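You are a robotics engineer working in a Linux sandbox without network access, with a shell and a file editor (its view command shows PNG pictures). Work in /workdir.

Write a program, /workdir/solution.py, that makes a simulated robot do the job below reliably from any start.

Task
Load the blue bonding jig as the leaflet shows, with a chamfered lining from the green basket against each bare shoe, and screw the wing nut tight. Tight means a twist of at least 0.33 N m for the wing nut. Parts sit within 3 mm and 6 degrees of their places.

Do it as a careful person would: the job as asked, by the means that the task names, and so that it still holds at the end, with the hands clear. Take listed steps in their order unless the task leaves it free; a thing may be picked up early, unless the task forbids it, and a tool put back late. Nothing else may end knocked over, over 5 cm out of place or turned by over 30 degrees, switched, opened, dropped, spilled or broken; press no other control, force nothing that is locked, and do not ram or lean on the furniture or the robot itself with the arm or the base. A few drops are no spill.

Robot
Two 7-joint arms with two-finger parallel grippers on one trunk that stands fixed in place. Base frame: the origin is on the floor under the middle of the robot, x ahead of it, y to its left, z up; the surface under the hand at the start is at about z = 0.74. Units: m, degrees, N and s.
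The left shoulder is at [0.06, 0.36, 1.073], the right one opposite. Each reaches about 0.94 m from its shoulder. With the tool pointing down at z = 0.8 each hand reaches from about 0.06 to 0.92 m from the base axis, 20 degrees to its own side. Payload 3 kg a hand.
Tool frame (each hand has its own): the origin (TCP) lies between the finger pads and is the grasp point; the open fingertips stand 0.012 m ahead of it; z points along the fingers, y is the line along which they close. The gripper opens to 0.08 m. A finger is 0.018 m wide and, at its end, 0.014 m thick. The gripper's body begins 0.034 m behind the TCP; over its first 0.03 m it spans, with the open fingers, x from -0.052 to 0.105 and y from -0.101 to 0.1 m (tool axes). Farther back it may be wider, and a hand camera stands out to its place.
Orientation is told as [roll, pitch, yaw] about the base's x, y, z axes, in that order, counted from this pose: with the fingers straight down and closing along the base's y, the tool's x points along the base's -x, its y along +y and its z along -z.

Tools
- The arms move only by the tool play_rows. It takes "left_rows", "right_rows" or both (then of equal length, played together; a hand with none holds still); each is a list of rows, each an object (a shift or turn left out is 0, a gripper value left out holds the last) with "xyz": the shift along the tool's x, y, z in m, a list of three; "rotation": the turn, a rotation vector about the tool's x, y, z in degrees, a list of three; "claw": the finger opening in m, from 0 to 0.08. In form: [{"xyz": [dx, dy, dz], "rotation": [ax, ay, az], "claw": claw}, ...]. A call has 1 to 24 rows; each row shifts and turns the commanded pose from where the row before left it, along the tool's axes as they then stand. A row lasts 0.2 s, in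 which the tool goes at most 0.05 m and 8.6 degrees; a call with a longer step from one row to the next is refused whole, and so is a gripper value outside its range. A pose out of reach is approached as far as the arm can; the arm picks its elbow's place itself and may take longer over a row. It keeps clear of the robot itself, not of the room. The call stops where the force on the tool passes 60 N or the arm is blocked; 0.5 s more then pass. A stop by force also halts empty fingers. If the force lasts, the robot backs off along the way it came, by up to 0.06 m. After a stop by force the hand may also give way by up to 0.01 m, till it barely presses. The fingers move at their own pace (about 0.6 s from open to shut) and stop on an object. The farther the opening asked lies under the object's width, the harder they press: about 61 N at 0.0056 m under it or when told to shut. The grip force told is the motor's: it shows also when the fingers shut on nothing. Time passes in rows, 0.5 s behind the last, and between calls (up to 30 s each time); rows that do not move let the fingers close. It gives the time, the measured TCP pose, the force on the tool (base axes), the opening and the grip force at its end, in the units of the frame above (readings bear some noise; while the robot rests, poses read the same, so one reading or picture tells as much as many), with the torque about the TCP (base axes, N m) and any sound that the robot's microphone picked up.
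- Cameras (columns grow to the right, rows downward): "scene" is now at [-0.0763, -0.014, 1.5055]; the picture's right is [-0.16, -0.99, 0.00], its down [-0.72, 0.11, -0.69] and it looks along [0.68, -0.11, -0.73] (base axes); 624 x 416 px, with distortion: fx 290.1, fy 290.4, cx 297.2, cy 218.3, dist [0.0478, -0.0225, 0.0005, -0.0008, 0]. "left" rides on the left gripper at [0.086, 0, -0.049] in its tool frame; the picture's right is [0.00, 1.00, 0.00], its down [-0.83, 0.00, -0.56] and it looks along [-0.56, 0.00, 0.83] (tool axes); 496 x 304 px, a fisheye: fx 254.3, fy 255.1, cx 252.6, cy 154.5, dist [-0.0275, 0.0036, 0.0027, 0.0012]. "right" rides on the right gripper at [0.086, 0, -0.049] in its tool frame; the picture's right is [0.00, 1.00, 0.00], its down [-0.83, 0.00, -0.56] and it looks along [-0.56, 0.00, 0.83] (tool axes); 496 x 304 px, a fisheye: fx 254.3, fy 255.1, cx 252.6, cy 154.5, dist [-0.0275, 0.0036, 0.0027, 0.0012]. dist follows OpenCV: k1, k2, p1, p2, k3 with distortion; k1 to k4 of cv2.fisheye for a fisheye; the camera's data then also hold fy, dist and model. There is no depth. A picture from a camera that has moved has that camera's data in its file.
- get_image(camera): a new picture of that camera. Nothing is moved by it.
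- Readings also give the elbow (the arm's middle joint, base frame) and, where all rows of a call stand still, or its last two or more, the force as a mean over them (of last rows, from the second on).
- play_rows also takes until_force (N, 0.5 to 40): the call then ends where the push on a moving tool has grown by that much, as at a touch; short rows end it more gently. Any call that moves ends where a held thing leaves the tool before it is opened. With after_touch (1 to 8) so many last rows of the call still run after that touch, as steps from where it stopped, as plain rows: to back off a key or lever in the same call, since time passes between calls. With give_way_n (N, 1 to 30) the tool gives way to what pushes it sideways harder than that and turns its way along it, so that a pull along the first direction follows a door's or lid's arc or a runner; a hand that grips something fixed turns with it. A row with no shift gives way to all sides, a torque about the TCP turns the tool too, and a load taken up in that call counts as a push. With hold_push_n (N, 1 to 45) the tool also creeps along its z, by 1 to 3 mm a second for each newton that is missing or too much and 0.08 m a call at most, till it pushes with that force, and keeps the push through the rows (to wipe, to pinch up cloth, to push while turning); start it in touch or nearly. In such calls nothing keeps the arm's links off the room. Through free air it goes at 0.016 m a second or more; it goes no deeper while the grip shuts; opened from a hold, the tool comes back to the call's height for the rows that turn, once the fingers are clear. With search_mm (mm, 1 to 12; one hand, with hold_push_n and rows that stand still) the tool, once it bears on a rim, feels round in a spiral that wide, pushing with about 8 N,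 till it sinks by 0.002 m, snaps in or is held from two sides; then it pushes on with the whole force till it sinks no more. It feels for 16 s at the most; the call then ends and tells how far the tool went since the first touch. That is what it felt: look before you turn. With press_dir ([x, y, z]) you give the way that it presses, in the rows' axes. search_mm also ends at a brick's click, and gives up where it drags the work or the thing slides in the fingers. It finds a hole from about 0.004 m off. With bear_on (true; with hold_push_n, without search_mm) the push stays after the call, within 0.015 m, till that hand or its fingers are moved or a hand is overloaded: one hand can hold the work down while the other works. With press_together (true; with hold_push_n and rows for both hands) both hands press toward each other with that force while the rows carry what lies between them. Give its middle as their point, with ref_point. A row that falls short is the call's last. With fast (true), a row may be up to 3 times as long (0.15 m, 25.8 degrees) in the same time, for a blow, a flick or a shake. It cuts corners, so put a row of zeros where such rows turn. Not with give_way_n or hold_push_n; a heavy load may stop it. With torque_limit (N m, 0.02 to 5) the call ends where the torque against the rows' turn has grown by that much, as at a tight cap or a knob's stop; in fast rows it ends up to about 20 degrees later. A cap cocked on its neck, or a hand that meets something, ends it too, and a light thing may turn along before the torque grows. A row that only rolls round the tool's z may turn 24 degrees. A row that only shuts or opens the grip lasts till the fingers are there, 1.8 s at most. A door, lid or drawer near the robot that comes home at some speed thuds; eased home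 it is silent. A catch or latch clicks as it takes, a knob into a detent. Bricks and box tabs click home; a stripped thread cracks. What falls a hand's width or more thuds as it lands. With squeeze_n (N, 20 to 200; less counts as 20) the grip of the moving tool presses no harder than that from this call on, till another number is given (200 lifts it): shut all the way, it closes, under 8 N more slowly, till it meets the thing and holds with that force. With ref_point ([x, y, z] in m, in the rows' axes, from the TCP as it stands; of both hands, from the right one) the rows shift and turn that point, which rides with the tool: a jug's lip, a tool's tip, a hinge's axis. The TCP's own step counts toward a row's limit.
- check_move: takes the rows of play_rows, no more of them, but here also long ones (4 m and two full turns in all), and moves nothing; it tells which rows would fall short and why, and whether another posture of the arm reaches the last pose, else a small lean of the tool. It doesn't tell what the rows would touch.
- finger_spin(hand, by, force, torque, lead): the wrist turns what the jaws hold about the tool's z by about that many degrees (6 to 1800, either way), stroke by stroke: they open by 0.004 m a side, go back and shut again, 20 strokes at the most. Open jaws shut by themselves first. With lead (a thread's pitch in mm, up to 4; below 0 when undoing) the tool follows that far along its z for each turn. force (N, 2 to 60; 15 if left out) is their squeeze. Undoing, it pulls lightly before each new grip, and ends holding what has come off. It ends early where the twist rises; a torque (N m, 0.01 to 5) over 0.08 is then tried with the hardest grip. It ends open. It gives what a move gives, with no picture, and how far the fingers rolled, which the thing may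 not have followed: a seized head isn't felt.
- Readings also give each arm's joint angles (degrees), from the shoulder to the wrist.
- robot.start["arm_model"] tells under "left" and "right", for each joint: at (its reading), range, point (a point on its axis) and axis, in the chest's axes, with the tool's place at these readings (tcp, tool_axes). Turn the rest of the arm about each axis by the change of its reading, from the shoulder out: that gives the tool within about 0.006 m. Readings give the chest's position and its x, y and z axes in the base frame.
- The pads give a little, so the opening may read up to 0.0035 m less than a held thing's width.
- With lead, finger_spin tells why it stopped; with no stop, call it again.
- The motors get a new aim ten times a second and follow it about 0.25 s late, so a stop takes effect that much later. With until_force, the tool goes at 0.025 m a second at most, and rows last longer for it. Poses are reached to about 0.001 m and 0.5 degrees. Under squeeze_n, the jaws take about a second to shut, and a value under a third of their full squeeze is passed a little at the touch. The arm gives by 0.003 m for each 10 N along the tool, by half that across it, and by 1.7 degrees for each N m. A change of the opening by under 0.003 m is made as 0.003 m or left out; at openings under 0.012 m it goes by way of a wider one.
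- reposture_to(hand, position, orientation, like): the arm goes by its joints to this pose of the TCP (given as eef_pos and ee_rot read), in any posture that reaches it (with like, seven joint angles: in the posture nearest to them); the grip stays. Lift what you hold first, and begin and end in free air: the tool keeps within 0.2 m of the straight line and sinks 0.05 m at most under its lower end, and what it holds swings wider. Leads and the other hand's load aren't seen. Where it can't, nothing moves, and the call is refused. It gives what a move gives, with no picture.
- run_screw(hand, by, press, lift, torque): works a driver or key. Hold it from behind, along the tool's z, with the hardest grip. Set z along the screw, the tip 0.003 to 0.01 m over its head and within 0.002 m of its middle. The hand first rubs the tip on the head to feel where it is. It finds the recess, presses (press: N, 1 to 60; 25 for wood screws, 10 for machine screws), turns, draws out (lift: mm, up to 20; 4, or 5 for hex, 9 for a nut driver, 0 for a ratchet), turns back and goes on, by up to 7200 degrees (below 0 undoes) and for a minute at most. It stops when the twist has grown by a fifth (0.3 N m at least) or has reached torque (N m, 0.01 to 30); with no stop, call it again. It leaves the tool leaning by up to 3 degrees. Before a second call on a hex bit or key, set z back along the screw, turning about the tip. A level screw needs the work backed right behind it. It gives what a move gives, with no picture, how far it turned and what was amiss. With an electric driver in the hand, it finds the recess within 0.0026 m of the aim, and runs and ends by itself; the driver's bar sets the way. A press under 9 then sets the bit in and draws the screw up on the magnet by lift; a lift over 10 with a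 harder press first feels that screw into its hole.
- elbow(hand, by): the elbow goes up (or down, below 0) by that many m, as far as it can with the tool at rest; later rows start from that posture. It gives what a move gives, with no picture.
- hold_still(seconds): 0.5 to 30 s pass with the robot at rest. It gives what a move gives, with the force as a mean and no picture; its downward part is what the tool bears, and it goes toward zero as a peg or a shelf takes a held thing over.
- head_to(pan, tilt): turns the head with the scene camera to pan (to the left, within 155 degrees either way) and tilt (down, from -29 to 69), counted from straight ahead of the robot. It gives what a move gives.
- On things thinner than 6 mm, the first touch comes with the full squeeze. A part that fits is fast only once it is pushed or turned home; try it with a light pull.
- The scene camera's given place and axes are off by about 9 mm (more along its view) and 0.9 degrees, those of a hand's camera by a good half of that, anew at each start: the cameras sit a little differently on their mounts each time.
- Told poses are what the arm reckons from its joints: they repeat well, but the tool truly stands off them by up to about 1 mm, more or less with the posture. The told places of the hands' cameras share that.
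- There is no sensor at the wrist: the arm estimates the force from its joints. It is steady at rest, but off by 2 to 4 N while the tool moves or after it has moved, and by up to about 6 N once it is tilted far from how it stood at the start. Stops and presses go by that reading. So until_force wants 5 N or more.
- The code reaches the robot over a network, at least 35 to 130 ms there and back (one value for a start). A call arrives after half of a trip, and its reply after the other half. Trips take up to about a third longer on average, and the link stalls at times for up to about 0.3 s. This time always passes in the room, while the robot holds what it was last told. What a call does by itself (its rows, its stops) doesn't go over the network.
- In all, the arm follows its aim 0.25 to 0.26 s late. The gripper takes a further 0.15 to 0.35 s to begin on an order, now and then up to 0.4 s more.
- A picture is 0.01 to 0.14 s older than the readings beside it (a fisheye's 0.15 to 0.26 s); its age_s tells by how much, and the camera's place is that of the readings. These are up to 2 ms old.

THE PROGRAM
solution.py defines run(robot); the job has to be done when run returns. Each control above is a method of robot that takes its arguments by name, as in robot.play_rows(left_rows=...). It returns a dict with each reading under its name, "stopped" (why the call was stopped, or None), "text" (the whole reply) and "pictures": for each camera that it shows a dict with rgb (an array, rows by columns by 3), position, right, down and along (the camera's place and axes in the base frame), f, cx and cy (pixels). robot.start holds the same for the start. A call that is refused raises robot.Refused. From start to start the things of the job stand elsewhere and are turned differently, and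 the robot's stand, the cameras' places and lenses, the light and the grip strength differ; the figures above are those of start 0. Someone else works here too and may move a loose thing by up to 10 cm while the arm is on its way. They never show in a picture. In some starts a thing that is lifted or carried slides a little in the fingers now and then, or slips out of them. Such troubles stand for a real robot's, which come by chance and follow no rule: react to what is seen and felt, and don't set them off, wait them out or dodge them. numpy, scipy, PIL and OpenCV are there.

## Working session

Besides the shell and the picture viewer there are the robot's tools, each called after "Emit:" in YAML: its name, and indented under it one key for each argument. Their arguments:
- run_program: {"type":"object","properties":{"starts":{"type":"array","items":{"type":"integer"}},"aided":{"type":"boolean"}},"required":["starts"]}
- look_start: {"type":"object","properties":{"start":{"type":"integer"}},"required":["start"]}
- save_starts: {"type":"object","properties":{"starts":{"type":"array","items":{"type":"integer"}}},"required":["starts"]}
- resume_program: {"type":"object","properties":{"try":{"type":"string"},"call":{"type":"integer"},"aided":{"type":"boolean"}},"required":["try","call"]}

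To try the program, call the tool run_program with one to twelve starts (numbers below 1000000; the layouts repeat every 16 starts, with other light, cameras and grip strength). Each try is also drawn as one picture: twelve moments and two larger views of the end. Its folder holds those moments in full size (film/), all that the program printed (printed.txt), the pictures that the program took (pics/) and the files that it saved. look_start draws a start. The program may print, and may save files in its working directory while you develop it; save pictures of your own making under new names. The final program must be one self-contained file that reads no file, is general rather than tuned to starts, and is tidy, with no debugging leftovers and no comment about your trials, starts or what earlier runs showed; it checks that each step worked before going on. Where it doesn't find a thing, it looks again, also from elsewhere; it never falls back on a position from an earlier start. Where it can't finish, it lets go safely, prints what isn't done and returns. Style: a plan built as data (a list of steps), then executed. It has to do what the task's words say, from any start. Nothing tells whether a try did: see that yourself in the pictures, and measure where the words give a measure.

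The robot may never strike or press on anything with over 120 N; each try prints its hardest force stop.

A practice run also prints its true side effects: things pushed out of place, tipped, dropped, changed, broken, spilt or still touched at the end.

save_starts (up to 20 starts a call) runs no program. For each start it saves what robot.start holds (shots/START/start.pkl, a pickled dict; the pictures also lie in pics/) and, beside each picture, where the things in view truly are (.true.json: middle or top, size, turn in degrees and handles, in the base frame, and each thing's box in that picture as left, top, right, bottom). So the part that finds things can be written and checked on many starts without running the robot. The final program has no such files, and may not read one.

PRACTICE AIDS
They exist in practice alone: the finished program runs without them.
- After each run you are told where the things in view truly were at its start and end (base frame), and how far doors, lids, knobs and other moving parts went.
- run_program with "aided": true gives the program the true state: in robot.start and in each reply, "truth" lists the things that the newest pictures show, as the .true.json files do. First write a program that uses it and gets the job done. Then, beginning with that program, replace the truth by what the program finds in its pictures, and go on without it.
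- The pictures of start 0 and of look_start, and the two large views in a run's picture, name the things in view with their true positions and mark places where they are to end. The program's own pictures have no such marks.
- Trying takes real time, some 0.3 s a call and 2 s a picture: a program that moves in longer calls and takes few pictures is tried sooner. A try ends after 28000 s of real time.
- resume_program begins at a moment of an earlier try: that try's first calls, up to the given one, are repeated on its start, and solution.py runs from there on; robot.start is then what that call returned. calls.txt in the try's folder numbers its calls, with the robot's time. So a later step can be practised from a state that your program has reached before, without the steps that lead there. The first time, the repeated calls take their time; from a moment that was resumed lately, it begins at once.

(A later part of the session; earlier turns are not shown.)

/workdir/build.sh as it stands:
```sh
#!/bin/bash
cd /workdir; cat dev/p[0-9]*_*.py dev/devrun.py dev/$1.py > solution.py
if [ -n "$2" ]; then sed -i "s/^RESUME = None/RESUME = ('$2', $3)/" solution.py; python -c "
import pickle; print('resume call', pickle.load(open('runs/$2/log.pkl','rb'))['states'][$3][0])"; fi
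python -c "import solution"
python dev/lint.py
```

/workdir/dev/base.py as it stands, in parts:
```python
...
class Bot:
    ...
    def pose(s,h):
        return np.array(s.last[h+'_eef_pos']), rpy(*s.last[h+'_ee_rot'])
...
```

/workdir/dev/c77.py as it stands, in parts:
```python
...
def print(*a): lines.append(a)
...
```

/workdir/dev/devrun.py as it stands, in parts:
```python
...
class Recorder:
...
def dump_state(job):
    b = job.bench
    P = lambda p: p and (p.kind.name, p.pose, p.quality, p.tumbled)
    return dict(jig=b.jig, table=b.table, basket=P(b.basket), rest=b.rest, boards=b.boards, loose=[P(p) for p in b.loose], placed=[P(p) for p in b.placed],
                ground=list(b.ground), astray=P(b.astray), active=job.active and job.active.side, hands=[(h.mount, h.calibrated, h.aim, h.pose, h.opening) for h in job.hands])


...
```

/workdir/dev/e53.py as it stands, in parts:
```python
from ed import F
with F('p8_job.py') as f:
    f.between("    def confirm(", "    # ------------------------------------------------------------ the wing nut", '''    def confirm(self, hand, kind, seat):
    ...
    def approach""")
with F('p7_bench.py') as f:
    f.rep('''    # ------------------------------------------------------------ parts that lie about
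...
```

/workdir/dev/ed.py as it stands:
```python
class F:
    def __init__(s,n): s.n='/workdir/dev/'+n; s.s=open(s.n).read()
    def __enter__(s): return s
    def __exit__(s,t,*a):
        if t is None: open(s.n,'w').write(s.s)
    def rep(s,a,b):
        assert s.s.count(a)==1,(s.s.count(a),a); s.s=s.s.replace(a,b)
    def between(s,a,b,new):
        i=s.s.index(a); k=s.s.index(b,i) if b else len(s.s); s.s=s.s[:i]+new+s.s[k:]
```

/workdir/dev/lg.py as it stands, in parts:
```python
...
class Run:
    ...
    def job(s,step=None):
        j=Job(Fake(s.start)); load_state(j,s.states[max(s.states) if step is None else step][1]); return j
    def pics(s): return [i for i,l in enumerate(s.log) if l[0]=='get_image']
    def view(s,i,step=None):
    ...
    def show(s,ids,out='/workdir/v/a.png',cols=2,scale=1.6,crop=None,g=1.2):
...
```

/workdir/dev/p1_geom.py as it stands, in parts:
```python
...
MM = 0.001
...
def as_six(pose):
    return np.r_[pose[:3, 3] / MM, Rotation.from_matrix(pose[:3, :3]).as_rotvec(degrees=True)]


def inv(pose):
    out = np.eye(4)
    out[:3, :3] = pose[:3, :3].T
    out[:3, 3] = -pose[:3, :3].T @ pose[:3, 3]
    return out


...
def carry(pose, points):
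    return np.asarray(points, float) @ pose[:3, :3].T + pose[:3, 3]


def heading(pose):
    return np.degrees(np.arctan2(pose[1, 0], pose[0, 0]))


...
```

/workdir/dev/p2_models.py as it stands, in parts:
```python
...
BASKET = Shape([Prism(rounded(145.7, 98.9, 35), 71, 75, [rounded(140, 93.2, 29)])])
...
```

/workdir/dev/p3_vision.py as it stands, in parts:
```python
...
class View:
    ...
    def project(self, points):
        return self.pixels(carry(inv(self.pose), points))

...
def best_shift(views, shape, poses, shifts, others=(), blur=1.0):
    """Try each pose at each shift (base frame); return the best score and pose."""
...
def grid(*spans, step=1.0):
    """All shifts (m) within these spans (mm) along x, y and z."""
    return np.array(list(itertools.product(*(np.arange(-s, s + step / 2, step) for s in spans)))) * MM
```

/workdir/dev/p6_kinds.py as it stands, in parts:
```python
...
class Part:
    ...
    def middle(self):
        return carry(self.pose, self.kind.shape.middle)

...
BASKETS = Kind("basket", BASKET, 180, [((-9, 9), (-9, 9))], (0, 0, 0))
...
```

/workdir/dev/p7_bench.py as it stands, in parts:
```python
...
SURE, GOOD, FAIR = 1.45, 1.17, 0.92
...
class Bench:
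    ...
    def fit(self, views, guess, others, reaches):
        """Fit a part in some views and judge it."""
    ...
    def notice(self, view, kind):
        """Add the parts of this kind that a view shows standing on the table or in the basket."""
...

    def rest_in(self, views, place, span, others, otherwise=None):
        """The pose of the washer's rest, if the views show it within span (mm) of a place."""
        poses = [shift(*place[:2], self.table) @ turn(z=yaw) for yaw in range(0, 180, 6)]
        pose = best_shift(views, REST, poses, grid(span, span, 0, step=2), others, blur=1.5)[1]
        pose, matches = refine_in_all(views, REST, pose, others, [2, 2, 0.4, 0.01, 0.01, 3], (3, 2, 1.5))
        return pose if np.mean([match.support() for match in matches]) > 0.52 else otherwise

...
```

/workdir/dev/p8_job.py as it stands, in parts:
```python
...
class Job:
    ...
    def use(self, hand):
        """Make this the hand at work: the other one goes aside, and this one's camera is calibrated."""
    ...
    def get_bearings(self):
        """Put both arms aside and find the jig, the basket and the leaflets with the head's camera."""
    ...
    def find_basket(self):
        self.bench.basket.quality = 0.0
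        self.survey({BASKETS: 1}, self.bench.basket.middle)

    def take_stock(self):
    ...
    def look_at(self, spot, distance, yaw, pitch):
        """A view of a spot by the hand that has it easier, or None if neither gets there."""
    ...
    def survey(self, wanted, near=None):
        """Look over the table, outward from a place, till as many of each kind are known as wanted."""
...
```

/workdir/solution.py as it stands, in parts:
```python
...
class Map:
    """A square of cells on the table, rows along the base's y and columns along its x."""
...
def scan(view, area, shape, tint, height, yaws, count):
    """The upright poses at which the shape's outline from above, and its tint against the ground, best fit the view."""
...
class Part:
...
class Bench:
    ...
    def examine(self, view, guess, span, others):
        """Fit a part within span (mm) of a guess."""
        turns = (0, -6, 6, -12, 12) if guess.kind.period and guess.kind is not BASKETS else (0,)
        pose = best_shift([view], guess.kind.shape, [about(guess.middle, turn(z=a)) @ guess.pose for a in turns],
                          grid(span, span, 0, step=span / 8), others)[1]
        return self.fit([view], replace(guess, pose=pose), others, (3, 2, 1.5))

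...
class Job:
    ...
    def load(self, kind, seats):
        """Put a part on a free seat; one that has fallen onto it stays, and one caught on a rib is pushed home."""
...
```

```bash
cd /workdir && grep -v "DBG survey" runs/057_start101/dbg.txt | sed 's/  */ /g; s/; .*//' | awk '/picture/{printf "%s", $1; next} /DBG choose/{c=$0; next} {if(c) print c; c=""; print}' | sed -n '/step 7/,$p' | grep -v "DBG held\|DBG line up\|DBG seated" | cut -c1-150; sed -n '135,219p' dev/p5_hand.py
```

```text
== step 7 stand the second lining between a shoe and the ring call 84 cpu 312
[86]DBG choose right [51.7 0. 16.94] 10 lean 0 0 30 24
DBG again lining 1.0 [ 8.98 3.22 0. -0. -0. 22.73]
[89]DBG choose right [51.7 0. 15.75] 10 lean 0 0 18 12
DBG again lining 0.0 [-6.64 -3.4 0.01 -0. 0. 6.51]
[91][93][95][97]DBG fallen 1.91 [626. 197. 754.] 90
DBG choose right [49.92 17.44 9.6 ] 50 lean 90 90 2 0
DBG shove lining left False [-14.97 -26. 0. ] [0. 0.] [615.83 226.57 766.95] (-61.696233415540114, array([19.79, 10.2 , -0. ]))
[100][102][104][106][108][110][112]DBG calibrated left 5 [-0.81 0.09 7.48 -0.47 0.24 -0.31] [573.19 18.61 758.61 0.27 -0.17 5.96]
DBG shoved [-0.37 -0.2 0.65] [ 2.3 -2.1 -0.5] 0.0
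Trouble: no hand can bring the lining to its seat.
[122][124][126][128]DBG fallen 1.74 [577. 158. 756.] 91
[130]DBG choose left [49.86 17.96 9.6 ] 32 lean 90 90 15 15
DBG again lining 2.06 [-0.06 1.21 -1.01 0.18 0. -0. ]
[132]DBG close 0.66 309 [-0.05 0.4 -0. 0.53 -0. -0. ]
Trouble: the left arm was held up: the arm fell short.
Trouble: the left arm was held up: the arm fell short.
[141][143][145][147]DBG fallen 1.79 [625. 197. 751.] 91
[149]DBG choose left [ 49.77 -18.21 9.6 ] 50 lean 91 90 27 22
DBG again lining 1.93 [-0.47 -1.91 -1.11 -1.79 -0.28 0.74]
[151]DBG close 0.9 288 [ 0.4 -1.37 -0.02 -0.15 0.09 0.28]
DBG grasp off [ 0.65 -0.29 -0.49 0.03 0.15 -0.15] 0.0
DBG width 18.9
[165][167][169][171]DBG fallen 1.63 [ 664. -116. 751.] 90
[173]DBG choose left [45.77 -0. 8.45] 68 lean 90 15 23 53
DBG again lining 1.84 [ 0.04 -0.05 -1.4 -0.09 -0. -0. ]
[175]DBG close 0.91 323 [ 0.06 -0.17 0.06 0.16 -0. -0. ]
DBG grasp off [-0.53 0.72 -0.65 0.04 -0.01 0.09] 0.0
DBG width 57.8
[190][192][194][196]DBG fallen 1.60 [ 654. -116. 751.] 90
[200]DBG choose right [48.54 -0. 7.3 ] 68 lean 90 15 23 53
DBG again lining 1.9 [ 0.21 0.6 -1.69 0.23 -0. 0. ]
[202]DBG close 0.97 345 [ 0.36 0.06 0.45 -0.11 -0. 0. ]
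DBG grasp off [-0.1 0.56 0.19 -0.09 -0.3 0.03] 0.0
DBG width 58.099999999999994
 [208] stopped: stopped in row 9 (right hand): the held thing left the tool
Trouble: the right arm was held up: stopped in row 9 (right hand): the held thing left the tool
[213][215][217][219]DBG fallen 1.85 [ 708. -213. 750.] 90
[221]DBG choose right [48.54 -0. 7.3 ] 68 lean 90 15 23 53
DBG again lining 1.84 [ 0.16 0.07 0.57 0.22 -0. -0. ]
[223]DBG close 0.77 345 [ 0.62 0.61 0.4 -0.09 -0. 0. ]
DBG grasp off [-0.34 -0.08 0.71 -0.09 -0.1 -0.21] 0.0
DBG width 57.8
[237][239][241][243]DBG fallen 1.94 [ 666. -120. 753.] 0
[245]DBG choose right [ 47.94 -19.37 11. ] 22 lean 0 0 0 0
DBG again lining 1.99 [-0.06 -0.37 -0.06 0. -0. 0.22]
[247]DBG close 0.94 369 [ 0.42 0.13 -0.07 0. -0. -0.2 ]
DBG grasp off [ 0.02 0.3 -0.46 0.1 -0.1 0.01] 0.0
DBG width 3.8
DBG lowered 9.64375 9.864543005420723 [-1. 3. 1.6]
== step 8 stand the third lining between a shoe and the ring call 264 cpu 490
DBG choose right [49.91 17.7 9.6 ] 32 lean 90 90 7 8
DBG shove lining right False [-30. 0.09 0. ] [0. 0.] [652.79 196.13 766.95] (121.58935669747677, array([-19.79, 10.2 , 0. ]))
DBG shoved [-1.09 -0.23 0.15] [ 0.1 -1. 0.2] 0.0
Trouble: no hand can bring the lining to its seat.
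[274][276][278][280]DBG fallen 1.96 [602. 207. 754.] 90
DBG choose right [ 49.91 -17.18 9.6 ] 50 lean 90 90 7 8
DBG shove lining right False [-26.08 -14.83 0. ] [0. 0.] [649.34 234.15 766.08] (119.61531712155568, array([-23., -0., 0.]))
DBG shoved [-1.78 -0.34 0.62] [-0.6 1.4 0. ] 0.0
Trouble: no hand can bring the lining to its seat.
[290][292][294][296]DBG fallen 1.95 [581. 196. 753.] 91
[298]DBG choose right [49.91 17.18 9.6 ] 50 lean 90 90 7 8
DBG again lining 1.84 [ 0.01 0.71 -0.29 0.02 -0. -0. ]
[300]DBG close 0.84 322 [ 0.08 0.08 0.36 -0.16 -0. -0. ]
DBG grasp off [ 0.34 0.3 -0.99 -0.14 0.05 0.13] 0.0
DBG width 10.8
Trouble: the grip missed the lining.
[309][311][313][315]DBG fallen 2.07 [584. 196. 756.] 0
[318]DBG choose left [47.94 19.37 11.63] 22 lean 0 0 8 6
DBG again lining 2.16 [-1.16 2.01 0.12 -0. -0. -1.17]
[321]DBG choose left [47.94 19.37 12.25] 22 lean 0 0 13 12
DBG again lining 1.98 [ 0.06 -0.75 0.05 -0. 0. 0.57]
[323]DBG close 0.81 301 [ 0.15 0.11 -0.03 0. 0. -0.01]
DBG grasp off [ 0.18 -0.54 -0.08 0.01 0.1 -0.06] 0.0
DBG width 3.8
DBG lowered 10.003125 10.78305249606526 [-0.6 -1.3 4.3]
ALL DONE
        if max(225 - stretch / MM, stretch / MM - 708, twist - 170, 2 * (across - 60), -24 - bend) > slack:
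            return np.inf
        return (50 * max(stretch - 0.66, 0.28 - stretch, 0) + 0.15 * max(twist - 145, 0) + 0.004 * twist
                + 0.1 * max(across - 45, 0) + 0.12 * max(10 - bend, 0))

    def wound_up(self):
        """Whether the arm has left its usual posture or has a joint at its end."""
        shoulder = self.joints[0] + self.sign * self.bearing(self.pose[:3, 3])
        return (max(abs(shoulder) - 20, abs(self.joints[2]), abs(self.joints[4]) - 15) > 80
                or np.abs(self.ranges.T - self.joints).min() < 1.5)

    def reposture(self):
        self.read(self.robot.reposture_to(hand=self.side, position=self.home[:3, 3].tolist(), orientation=[0, 0, 0],
                                          like=self.home_joints))
        self.aim = self.pose

    def path(self, start, goal, stride):
        """The poses, one a row, from start to goal; the heading goes round the way that the wrist allows."""
        (yaw, tilt), (end_yaw, end_tilt) = yaw_and_tilt(start), yaw_and_tilt(goal)
        swing, way = wrap(end_yaw - yaw), goal[:3, 3] - start[:3, 3]
        if abs(swing) > 10 or np.linalg.norm(way[:2]) > 0.05:
            free = self.twist(goal) - self.twist(start) + self.bearing(goal[:3, 3]) - self.bearing(start[:3, 3])
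            swing += 360 * round((free - swing) / 360)
        turning = abs(swing) + np.linalg.norm(end_tilt - tilt)
        count = int(max(np.linalg.norm(way) / (stride * MM), turning / SWING)) + 1
        return [shift(*(start[:3, 3] + part * way)) @ turn(z=yaw + part * swing)
                @ turn(*(tilt + part * (end_tilt - tilt))) @ DOWN for part in np.arange(1, count + 1) / count]

    def play(self, poses, opening=None, **options):
        """Play the poses as rows, with one opening or one for each; returns why they were stopped, or None."""
        steps = list(zip(poses, np.broadcast_to(opening, len(poses))))
        for first in range(0, len(steps), 24):
            rows = []
            for pose, claw in steps[first:first + 24]:
                step, self.aim = as_six(inv(self.aim) @ pose), pose
                rows.append({"xyz": (step[:3] * MM).tolist(), "rotation": step[3:].tolist()})
                if claw is not None:
                    rows[-1]["claw"] = float(np.clip(claw, 0, OPEN) * MM)
            reply = self.robot.play_rows(**{self.side + "_rows": rows}, **options)
            self.read(reply)
            if reply["stopped"]:
                self.aim = self.pose
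                return reply["stopped"]
        off = as_six(inv(self.aim) @ self.pose)
        if np.linalg.norm(off[:3]) > 8 or np.linalg.norm(off[3:]) > 4:
            self.aim = self.pose
            return "the arm fell short"
        return None

    def move(self, *goals, stride=STRIDE, opening=None):
        """Go through free air by straight lines, coming to rest at each goal; the aim is kept from drifting off."""
        poses = [self.aim]
        for goal in goals:
            if np.abs(as_six(inv(poses[-1]) @ goal)).max() > 0.05:
                poses += self.path(poses[-1], goal, stride) + [goal]
        stopped = self.play(poses[1:] or poses, opening)
        if stopped:
            raise Trouble(f"the {self.side} arm was held up: {stopped}")
        if len(poses) > 5:
            self.aim = self.aim @ nudge(0.6 * as_six(inv(self.aim) @ self.pose))

    def trim(self, goal, within=0.35):
        """Go to a goal close by, and take up what the arm's dead band leaves."""
        for gain in (1.0, 0.8, 0.8):
            off = as_six(inv(self.pose) @ goal)
            if np.hypot(*off[:2]) < within and abs(off[2]) < 2 * within and np.abs(off[3:]).max() < 1.2 * within:
                return
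            self.move(self.aim @ nudge(gain * off), stride=NEAR_STRIDE)

    def lower(self, by, until=TOUCH):
        """Creep straight down; returns how much of the way (mm) is left where something was touched."""
        start, end = self.aim, self.pose[2, 3] - by * MM
        stopped = self.play(self.path(start, raised(start, -by), CREEP), until_force=until)
        if stopped and "row's line" in stopped:
            self.aim = raised(start, (self.pose[2, 3] - start[2, 3]) / MM)
        return (self.pose[2, 3] - end) / MM if stopped else 0.0

    def roll(self, by, step=23.0, lead=0.0, **options):
        """Turn clockwise about the fingers' axis, advancing by lead (mm) for each full turn."""
        angles = np.linspace(0, by, int(abs(by) / step) + 2)[1:]
        return self.play([self.aim @ shift(z=lead * MM * a / 360) @ turn(z=a) for a in angles], **options)

    def grip(self, opening):
        self.play([self.aim], opening)
```

```bash
cd /workdir/dev && python - <<'E'
from lg import *
r=Run('057_start101')
for i in range(128,141):
    n,kw,x=r.log[i]
    if n=='get_image': continue
    rows=kw.get('left_rows',[])
    print(i,n,len(rows),(np.sum([q['xyz'] for q in rows],0)*1000).round(1),np.sum([q['rotation'] for q in rows],0).round(1),np.array(x['left_eef_pos'])*1000,x['left_ee_rot'],x['left_ft_force'],x['left_joint angles'],x['left_grip_width'])
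print(r.start['arm_model']['left']['range'])
r.show([130,132,141,149],cols=2,scale=1.4)
E
```

```text
129 play_rows 6 [-86.8  -8.3  54.3] [  4.2   9.5 -23.7] [617.3 185.1 818.5] [0.1, 15.1, 53.2] [1.9, -0.5, 0.7] [13.8, 31.0, 1.1, 114.3, 20.0, 42.4, 52.1] 0.0321
131 play_rows 4 [-8.8 -0.6 37.8] [-0.  -0.1  0.3] [620.5 183.3 786.8] [-2.3, 14.3, 52.2] [2.5, -2.2, 13.1] [13.0, 34.8, 2.3, 114.3, 21.8, 36.4, 49.3] 0.0321
133 play_rows 2 [-0.1  3.8  9.1] [-2.3  0.7 -0.1] [621.5 183.6 786.4] [-2.2, 14.0, 52.1] [7.0, -3.3, 25.5] [13.2, 35.0, 2.2, 114.1, 21.5, 36.4, 49.4] 0.0321
134 play_rows 1 [0. 0. 0.] [0. 0. 0.] [621.4 183.7 786.3] [-2.2, 14.0, 52.1] [7.0, -3.2, 25.2] [13.2, 34.9, 2.2, 114.1, 21.5, 36.4, 49.4] 0.0321
135 play_rows 1 [0. 0. 0.] [0. 0. 0.] [621.4 183.7 786.3] [-2.2, 14.1, 52.1] [6.9, -3.1, 25.2] [13.2, 35.0, 2.2, 114.1, 21.5, 36.4, 49.4] 0.0321
136 play_rows 8 [ 16.5  -2.5 -66.3] [0. 0. 0.] [617.4 182.4 839.9] [2.3, 15.5, 53.0] [-0.9, 1.1, -0.6] [14.6, 29.4, 0.2, 112.5, 18.1, 47.7, 54.0] 0.0321
137 play_rows 1 [0. 0. 0.] [0. 0. 0.] [617.5 182.4 839.9] [2.3, 15.5, 53.0] [-0.9, 1.2, -0.5] [14.6, 29.5, 0.2, 112.5, 18.1, 47.7, 54.0] 0.0321
138 play_rows 1 [0. 0. 0.] [0. 0. 0.] [617.5 182.4 839.9] [2.3, 15.5, 53.0] [-0.9, 1.0, -0.6] [14.6, 29.5, 0.2, 112.5, 18.1, 47.7, 54.0] 0.0462
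139 play_rows 3 [  4.    0.6 -14.3] [0. 0. 0.] [617.6 182.4 855.2] [2.3, 15.5, 53.0] [0.1, 0.0, -0.8] [14.7, 27.8, 0.0, 112.6, 17.8, 49.2, 54.5] 0.0462
140 play_rows 11 [ 36.3  15.  -74.7] [-20.3   5.1  66.6] [602.  191.4 937.9] [0.0, 22.0, -17.4] [0.1, 0.5, -0.7] [11.5, 24.7, 6.6, 102.2, -2.7, 75.3, 1.7] 0.0799
[[-164.0, 164.0], [-99.0, 99.0], [-164.0, 164.0], [6.0, 174.0], [-164.0, 164.0], [-33.0, 179.0], [-209.0, 119.0]]
```

View /workdir/v/a.png

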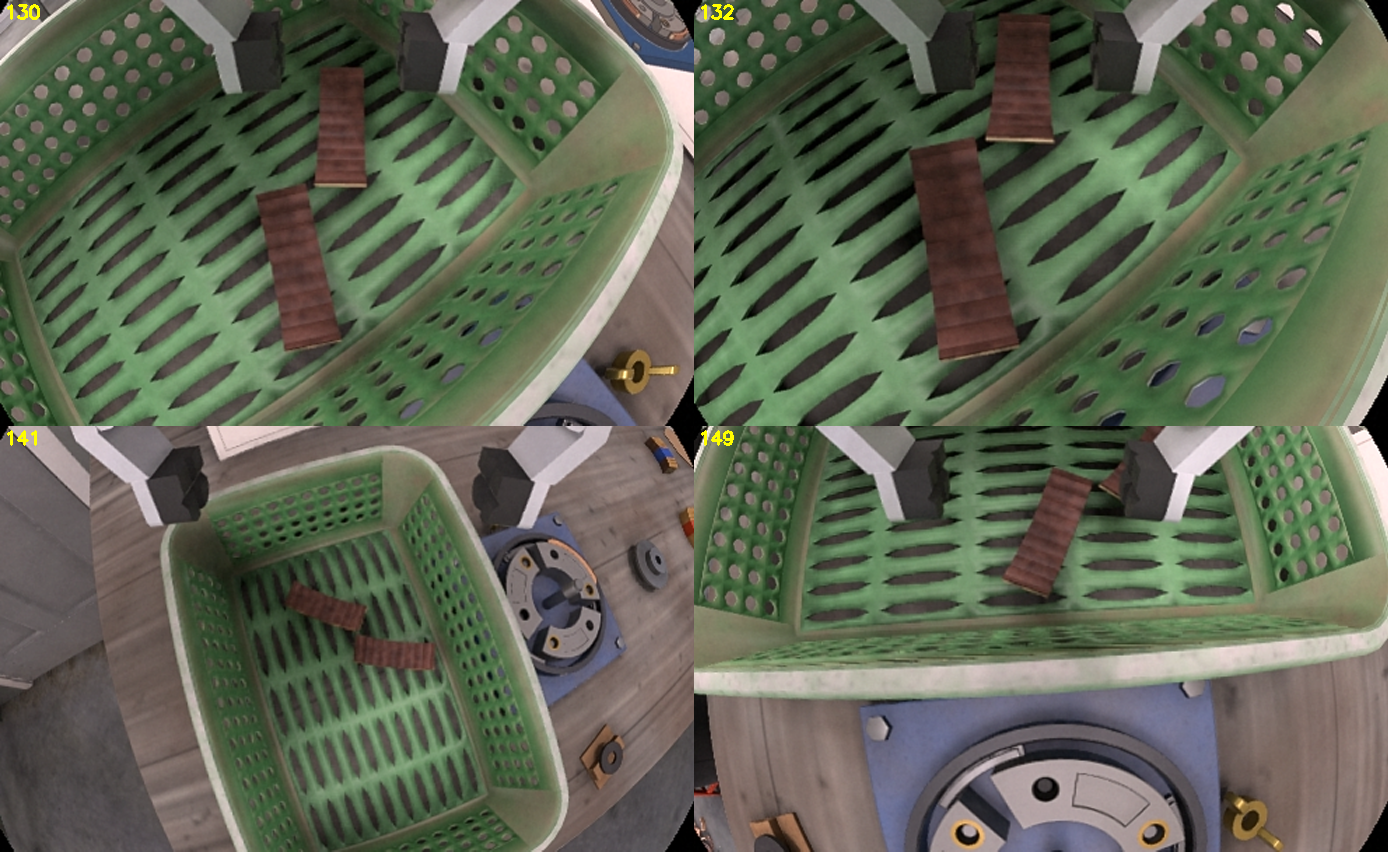

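```bash
cd /workdir/dev && export OMP_NUM_THREADS=1 OPENBLAS_NUM_THREADS=1; cat > c81.py <<'E'
from lg import *
r=Run('057_start101'); j=r.job(7); b=j.bench; home=b.basket.pose; ims=[]
for i in (91,122,141,165,190,274):
    v=r.view(i); b.basket.quality=0; b.notice(v,BASKETS); print(i,as_six(inv(home)@b.basket.pose),b.basket.quality)
    im=v.rgb.astype(np.uint8)[:,:,::-1].copy()
    for q in v.project(carry(b.basket.pose,BASKET.points)): cv2.circle(im,tuple(q.astype(int)),0,(255,0,255),-1)
    ims.append(im[::-1,::-1])
cv2.imwrite('/workdir/v/a.png',np.vstack([np.hstack(ims[:3]),np.hstack(ims[3:])]))
E
python c81.py; sed -n '/^def scan/,/^class Space/p' p4_find.py; grep -n "BASKET\b" -A3 p2_models.py
```

```text
91 [ 0.13 -0.23 -0.   -0.    0.    0.27] 1.2935010421984114
122 [38.4   0.41  0.26 -0.    0.    1.91] 1.407279141448487
141 [-3.24 -0.21 -0.09  0.    0.    1.59] 1.679343442239901
165 [-2.65 -0.43  0.1  -0.    0.    1.39] 1.6527580152640562
190 [-2.6  -0.81  0.46 -0.   -0.    1.44] 1.646153336090439
274 [-2.46  1.3   0.08 -0.    0.   -0.18] 1.2980242382569749
def scan(view, area, shape, tint, height, yaws, count):
    """The upright poses at which the shape's outline from above, and its tint against the ground, best fit the view."""
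    eye, body = shape.middle + 10 * UP, [(shape, np.eye(4))]
    points, tangents, _ = shape.edges(eye)
    keep = in_sight(points, eye, body) & (np.abs(tangents[:, 2]) < 0.9)
    points, tangents = points[keep], tangents[keep]
    flat = cKDTree(points[:, :2]).query_ball_point(points[:, :2], 0.7 * MM)
    keep = np.array([points[near, 2].max() < z + MM for near, z in zip(flat, points[:, 2])])
    points, tangents = points[keep], tangents[keep]
    across = 2 * MM * np.cross(UP, tangents) / np.linalg.norm(tangents[:, :2], axis=1)[:, None]
    below = lambda p: 1.0 * ~in_sight(p * [1, 1, 0] - MM * UP, eye, body)
    inward = below(points + across) - below(points - across)
    middle = np.r_[eye[:2], 0]
    points = points - middle
    reach = int((np.linalg.norm(points[:, :2], axis=1).max() + 2 * MM) / area.cell) + 2
    layers = np.round((points[:, 2].max() - points[:, 2]) / (7 * MM))

    def correlate(image, places, weights):
        cols, rows = np.round(places[:, :2] / area.cell).astype(int).T + reach
        kernel = np.zeros((2 * reach + 1, 2 * reach + 1), np.float32)
        np.add.at(kernel, (rows, cols), weights)
        return cv2.filter2D(image.astype(np.float32), -1, kernel, borderType=cv2.BORDER_REPLICATE)

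    outline, colour = np.zeros((2, len(yaws)) + area.xy.shape[:2], np.float32)
    for layer in np.unique(layers):
        these = layers == layer
        image, shown = area.picture(view, height + points[these, 2].mean())
        field = edge_field(image, 1.0) * cv2.erode(shown.astype(np.uint8), np.ones((7, 7)))[..., None]
        tinted = tints(image, 100.0) @ tint * shown
        for i, yaw in enumerate(yaws):
            at, side = carry(turn(z=yaw), points[these]), carry(turn(z=yaw), across[these])
            wanted = doubled_normal(carry(turn(z=yaw), tangents[these]))
            outline[i] += sum(correlate(field[..., k], at, wanted[:, k]) for k in (0, 1)) / len(points)
            colour[i] += correlate(tinted, np.r_[at + side, at - side],
                                   np.r_[inward[these], -inward[these]]) / np.abs(inward).sum()
    scores = outline + np.minimum(colour, 1.0)
    best, found = scores.max(0), []
    for _ in range(count):
        at = np.unravel_index(best.argmax(), best.shape)
        turned = turn(z=yaws[scores[:, at[0], at[1]].argmax()])
        found.append(shift(*area.xy[at], height) @ turned @ shift(*-middle))
        aside = (area.xy - area.xy[at]) @ turned[:2, :2]
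        best[np.linalg.norm(aside / np.where(np.ptp(points, axis=0)[:2] < 0.018, 0.009, 0.028), axis=2) < 1] = -9
    return found


class Space:
31:BASKET = Shape([Prism(rounded(145.7, 98.9, 35), 71, 75, [rounded(140, 93.2, 29)])])
32-
33-FINGER = Shape([Prism(polygon([(-0.4, 10.4), (-0.4, -4.8), (7.65, -4.8), (18.3, -21.6), (12.1, -21.6), (12.1, -36),
34-                               (25.9, -36), (25.9, -20.85), (13.8, -3.0), (13.8, 10.4)]), -8.45, 8.45,
```

View /workdir/v/a.png

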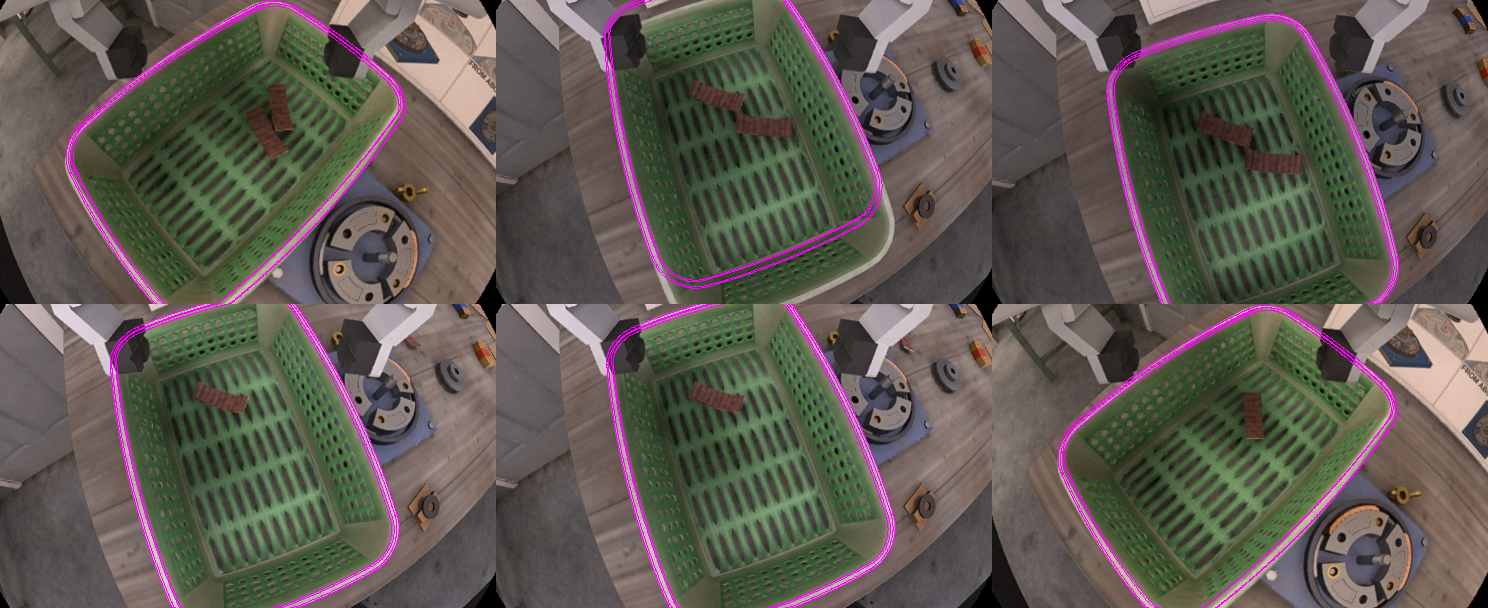

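```bash
cd /workdir/dev && export OMP_NUM_THREADS=1 OPENBLAS_NUM_THREADS=1; cp ../bak/final1.py ../solution.py; cat > c82.py <<'E'
from lg import *
import dv
dv.print=lambda *a:None
part=int(sys.argv[1]); out=[]
for f in sorted(glob.glob('/workdir/runs/0[45]*/log.pkl')+glob.glob('/workdir/runs/039*/log.pkl'))[part::2]:
    name=f.split('/')[-2]; r=Run(name)
    if 99 not in r.states: continue
    b=r.job(99).bench; home=b.basket.pose; seen=[]
    for i in r.pics():
        p=list(r.log[i][2]['pictures'].values())[0]
        if r.log[i][1]['camera']=='scene' or np.linalg.norm(np.array(p['position'])+0.27*np.array(p['along'])-home[:3,3])>0.03: continue
        if any(np.linalg.norm(s-p['position'])<0.003 for s in seen): continue
        seen.append(np.array(p['position'])); v=r.view(i)
        centre = v.pose[:3, 3] + v.pose[:3, 2] * (b.table - v.pose[2, 3]) / v.pose[2, 2]
        c=[b.examine(v,Part(BASKETS,g),12,[]) for g in scan(v,Map(centre,0.27,0.004),BASKET,BASKETS.tint,b.table,np.arange(0,180,3),4)]
        out.append((name,i,r.log[i][1]['camera'],[(q.quality,as_six(inv(home)@q.pose)[:2]) for q in c]))
pickle.dump(out,open(f'/tmp/bask{part}.pkl','wb'))
E
(python c82.py 0 & python c82.py 1; wait); python - <<'E'
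import pickle,numpy as np
np.set_printoptions(precision=2,suppress=True)
o=sum((pickle.load(open(f'/tmp/bask{p}.pkl','rb')) for p in (0,1)),[]); print(len(o))
good=[];bad=[]
for name,i,cam,c in o:
    k=int(np.argmax([q for q,_ in c])); e=[np.linalg.norm(x) for _,x in c]
    good+=[max([q for (q,_),d in zip(c,e) if d<7],default=np.nan)]; bad+=[max([q for (q,_),d in zip(c,e) if d>=7],default=0)]
    if e[0]>6 or e[k]>6 or c[0][0]<1.17: print(name,i,cam,[(round(float(q),2),*x.round().tolist()) for q,x in c])
print(np.nanpercentile(good,[0,5,25,50]),np.percentile(bad,[50,75,95,100]),np.nanpercentile(np.subtract(good,bad),[0,2,5,25,50]))
E
```

```text
126
039_start55 15 right [(1.14, 8.0, -5.0), (1.12, -4.0, -3.0), (1.1, -59.0, -8.0), (0.88, 9.0, -239.0)]
039_start55 100 right [(1.23, 9.0, -3.0), (0.95, -16.0, -3.0), (1.15, -62.0, -8.0), (0.96, 9.0, -236.0)]
043_start64 15 right [(1.48, 18.0, -1.0), (1.38, -1.0, -1.0), (0.9, 47.0, -5.0), (1.22, -54.0, -0.0)]
043_start64 119 right [(1.1, 1.0, 2.0), (1.25, 14.0, 3.0), (1.03, 51.0, -1.0), (1.21, -38.0, -0.0)]
046_start72 15 right [(1.23, 0.0, 0.0), (1.36, -17.0, -1.0), (1.18, -57.0, -0.0), (1.02, -76.0, 5.0)]
046_start72 93 right [(1.26, -54.0, 0.0), (1.54, -1.0, -1.0), (1.3, 35.0, -1.0), (1.23, -76.0, 1.0)]
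050_start80 15 right [(1.21, 7.0, -13.0), (1.46, -6.0, -14.0), (1.28, 45.0, -13.0), (1.29, -67.0, -16.0)]
050_start80 21 right [(1.39, -5.0, -15.0), (1.53, 8.0, -15.0), (1.23, 45.0, -14.0), (1.25, -44.0, -16.0)]
050_start80 106 left [(1.4, 11.0, -16.0), (1.08, -10.0, -16.0), (1.11, 12.0, -46.0), (1.01, 30.0, -15.0)]
050_start80 130 right [(1.38, -2.0, -17.0), (1.5, 17.0, -17.0), (1.13, 48.0, -15.0), (1.26, -39.0, -19.0)]
050_start80 147 right [(1.17, -6.0, -7.0), (1.38, -21.0, -9.0), (0.94, 35.0, -10.0), (0.96, -70.0, -10.0)]
050_start80 165 right [(1.17, -6.0, -9.0), (1.35, -21.0, -10.0), (0.95, 32.0, -10.0), (1.25, -66.0, -11.0)]
050_start80 191 right [(1.43, -16.0, -10.0), (1.19, 3.0, -5.0), (1.32, 37.0, -8.0), (0.66, 37.0, -97.0)]
050_start80 201 right [(1.63, -5.0, -8.0), (1.35, -17.0, -8.0), (1.14, 29.0, -7.0), (1.17, -59.0, -10.0)]
050_start80 221 right [(1.54, -1.0, -8.0), (1.31, -22.0, -9.0), (1.18, 31.0, -7.0), (0.72, -2.0, -101.0)]
050_start80 231 right [(1.46, -17.0, -9.0), (1.6, -2.0, -8.0), (1.22, 31.0, -7.0), (0.67, 35.0, -98.0)]
053_start87 15 right [(1.14, 7.0, 2.0), (1.18, -51.0, 3.0), (1.01, 37.0, 7.0), (1.15, -74.0, 2.0)]
053_start87 98 right [(1.11, -6.0, 1.0), (1.39, 7.0, 2.0), (1.24, -21.0, 2.0), (1.2, -69.0, 2.0)]
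053_start89 15 right [(1.3, 1.0, -0.0), (1.14, 12.0, 5.0), (1.36, -20.0, 2.0), (0.0, 5.0, -186.0)]
039_start54 15 right [(1.17, 1.0, 2.0), (1.05, -9.0, 0.0), (0.93, 25.0, 3.0), (1.06, -39.0, -0.0)]
039_start56 105 right [(1.39, -12.0, 0.0), (1.45, 6.0, 0.0), (1.23, 19.0, 0.0), (1.01, -64.0, 2.0)]
043_start61 15 right [(1.09, -4.0, -0.0), (1.02, 40.0, 0.0), (1.24, -21.0, 1.0), (1.18, -70.0, 1.0)]
043_start61 105 right [(1.18, -7.0, 3.0), (1.07, 4.0, -1.0), (1.22, -23.0, 1.0), (0.67, 37.0, -4.0)]
046_start73 248 left [(1.09, -70.0, -16.0), (0.94, -24.0, -8.0), (1.05, -122.0, -21.0), (1.0, -80.0, -14.0)]
046_start73 331 right [(1.25, 1.0, 2.0), (1.5, -8.0, -0.0), (0.95, -42.0, -3.0), (1.07, 37.0, 1.0)]
046_start77 15 right [(1.28, 0.0, 0.0), (1.3, -15.0, -2.0), (1.15, 7.0, -2.0), (0.99, -83.0, -2.0)]
048_start75 15 right [(1.39, -4.0, 3.0), (1.42, -16.0, -1.0), (1.15, -47.0, -1.0), (1.13, 30.0, 3.0)]
048_start75 135 right [(1.61, -7.0, -1.0), (1.28, -27.0, -1.0), (1.35, 36.0, -1.0), (1.23, 72.0, -2.0)]
050_start79 284 right [(1.49, -5.0, -1.0), (1.5, 7.0, -1.0), (1.3, 39.0, -2.0), (1.26, -71.0, -1.0)]
050_start79 350 right [(1.48, -7.0, 0.0), (1.52, 4.0, 0.0), (1.11, 38.0, -3.0), (1.05, -73.0, -0.0)]
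051_start75 15 right [(1.41, 2.0, 3.0), (1.54, -8.0, -0.0), (1.15, -42.0, -0.0), (1.17, 37.0, 5.0)]
052_start82 103 right [(1.14, 0.0, 3.0), (0.71, -56.0, 3.0), (1.02, 36.0, -0.0), (0.71, -72.0, 1.0)]
057_start101 2 right [(1.31, 10.0, -16.0), (0.88, -26.0, -15.0), (0.95, 35.0, -17.0), (0.81, -65.0, -9.0)]
057_start101 122 left [(1.41, 48.0, -17.0), (1.64, 9.0, -17.0), (1.52, 2.0, -17.0), (1.25, -41.0, -16.0)]
057_start101 165 left [(1.65, 7.0, -16.0), (1.33, 44.0, -17.0), (1.54, 1.0, -16.0), (1.26, -44.0, -15.0)]
057_start101 213 right [(1.34, 7.0, -16.0), (1.02, -9.0, -12.0), (0.95, 28.0, -16.0), (1.07, -49.0, -15.0)]
057_start101 290 right [(1.3, 7.0, -14.0), (0.97, -9.0, -14.0), (0.96, 24.0, -14.0), (0.79, -44.0, -11.0)]
[1.07 1.15 1.42 1.54] [1.25 1.37 1.54 1.65] [-0.29 -0.23 -0.15  0.16  0.29]
```

```bash
cd /workdir/dev && python - <<'E'
from ed import F
with F('p8_job.py') as f:
    f.rep('''        self.bench.basket.quality = 0.0
        self.survey({BASKETS: 1}, self.bench.basket.middle)
''','''        """Find the basket, and measure it from two more sides, since one view may cut off its ends."""
        bench = self.bench
        bench.basket.quality = 0.0
        self.survey({BASKETS: 1}, bench.basket.middle)
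        if views := [view for yaw in (50, -50) if (view := self.look_at(bench.basket.middle, 0.25, yaw, 18))]:
            bench.measure_basket(views)
''')
with F('p7_bench.py') as f:
    f.rep('''    def rest_in(self''','''    def measure_basket(self, views):
        pose = self.basket.pose
        pose = best_shift(views, BASKET, [pose], grid(80, 6, 0, step=2) @ pose[:3, :3].T)[1]
        basket = self.fit(views, Part(BASKETS, pose), [], (3, 2, 1.5))
        print("DBG basket", len(views), round(basket.quality, 2), basket.middle[:2] / MM, heading(basket.pose), as_six(inv(self.basket.pose) @ basket.pose))
        if basket.quality > GOOD:
            self.basket = basket

    def rest_in(self''')
E
cat > t16.py <<'E'


RESUME = None
def run(robot):
    import pickle, traceback
    np.set_printoptions(precision=1, suppress=True, linewidth=170, legacy="1.25")
    rec = Recorder(robot); job = Job(rec)
    job.get_bearings(); job.use(job.hands[0]); job.find_basket()
    job.use(job.hands[1]); job.find_basket()
    pickle.dump(dict(log=rec.log, states={99: (rec.n, dump_state(job))}), open("log.pkl", "wb"))
E
cd ..; ./build.sh t3; cat tr.sh
```

```text
unused {'WING'}
#!/bin/bash
# compact trace
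grep -v "^   \[.*\] \[" runs/$1/dbg.txt | grep "shove\|choose\|Trouble\|width\|fallen\|== step\|DONE\|stopped\|DROP" | cut -c1-${2:-110}
```

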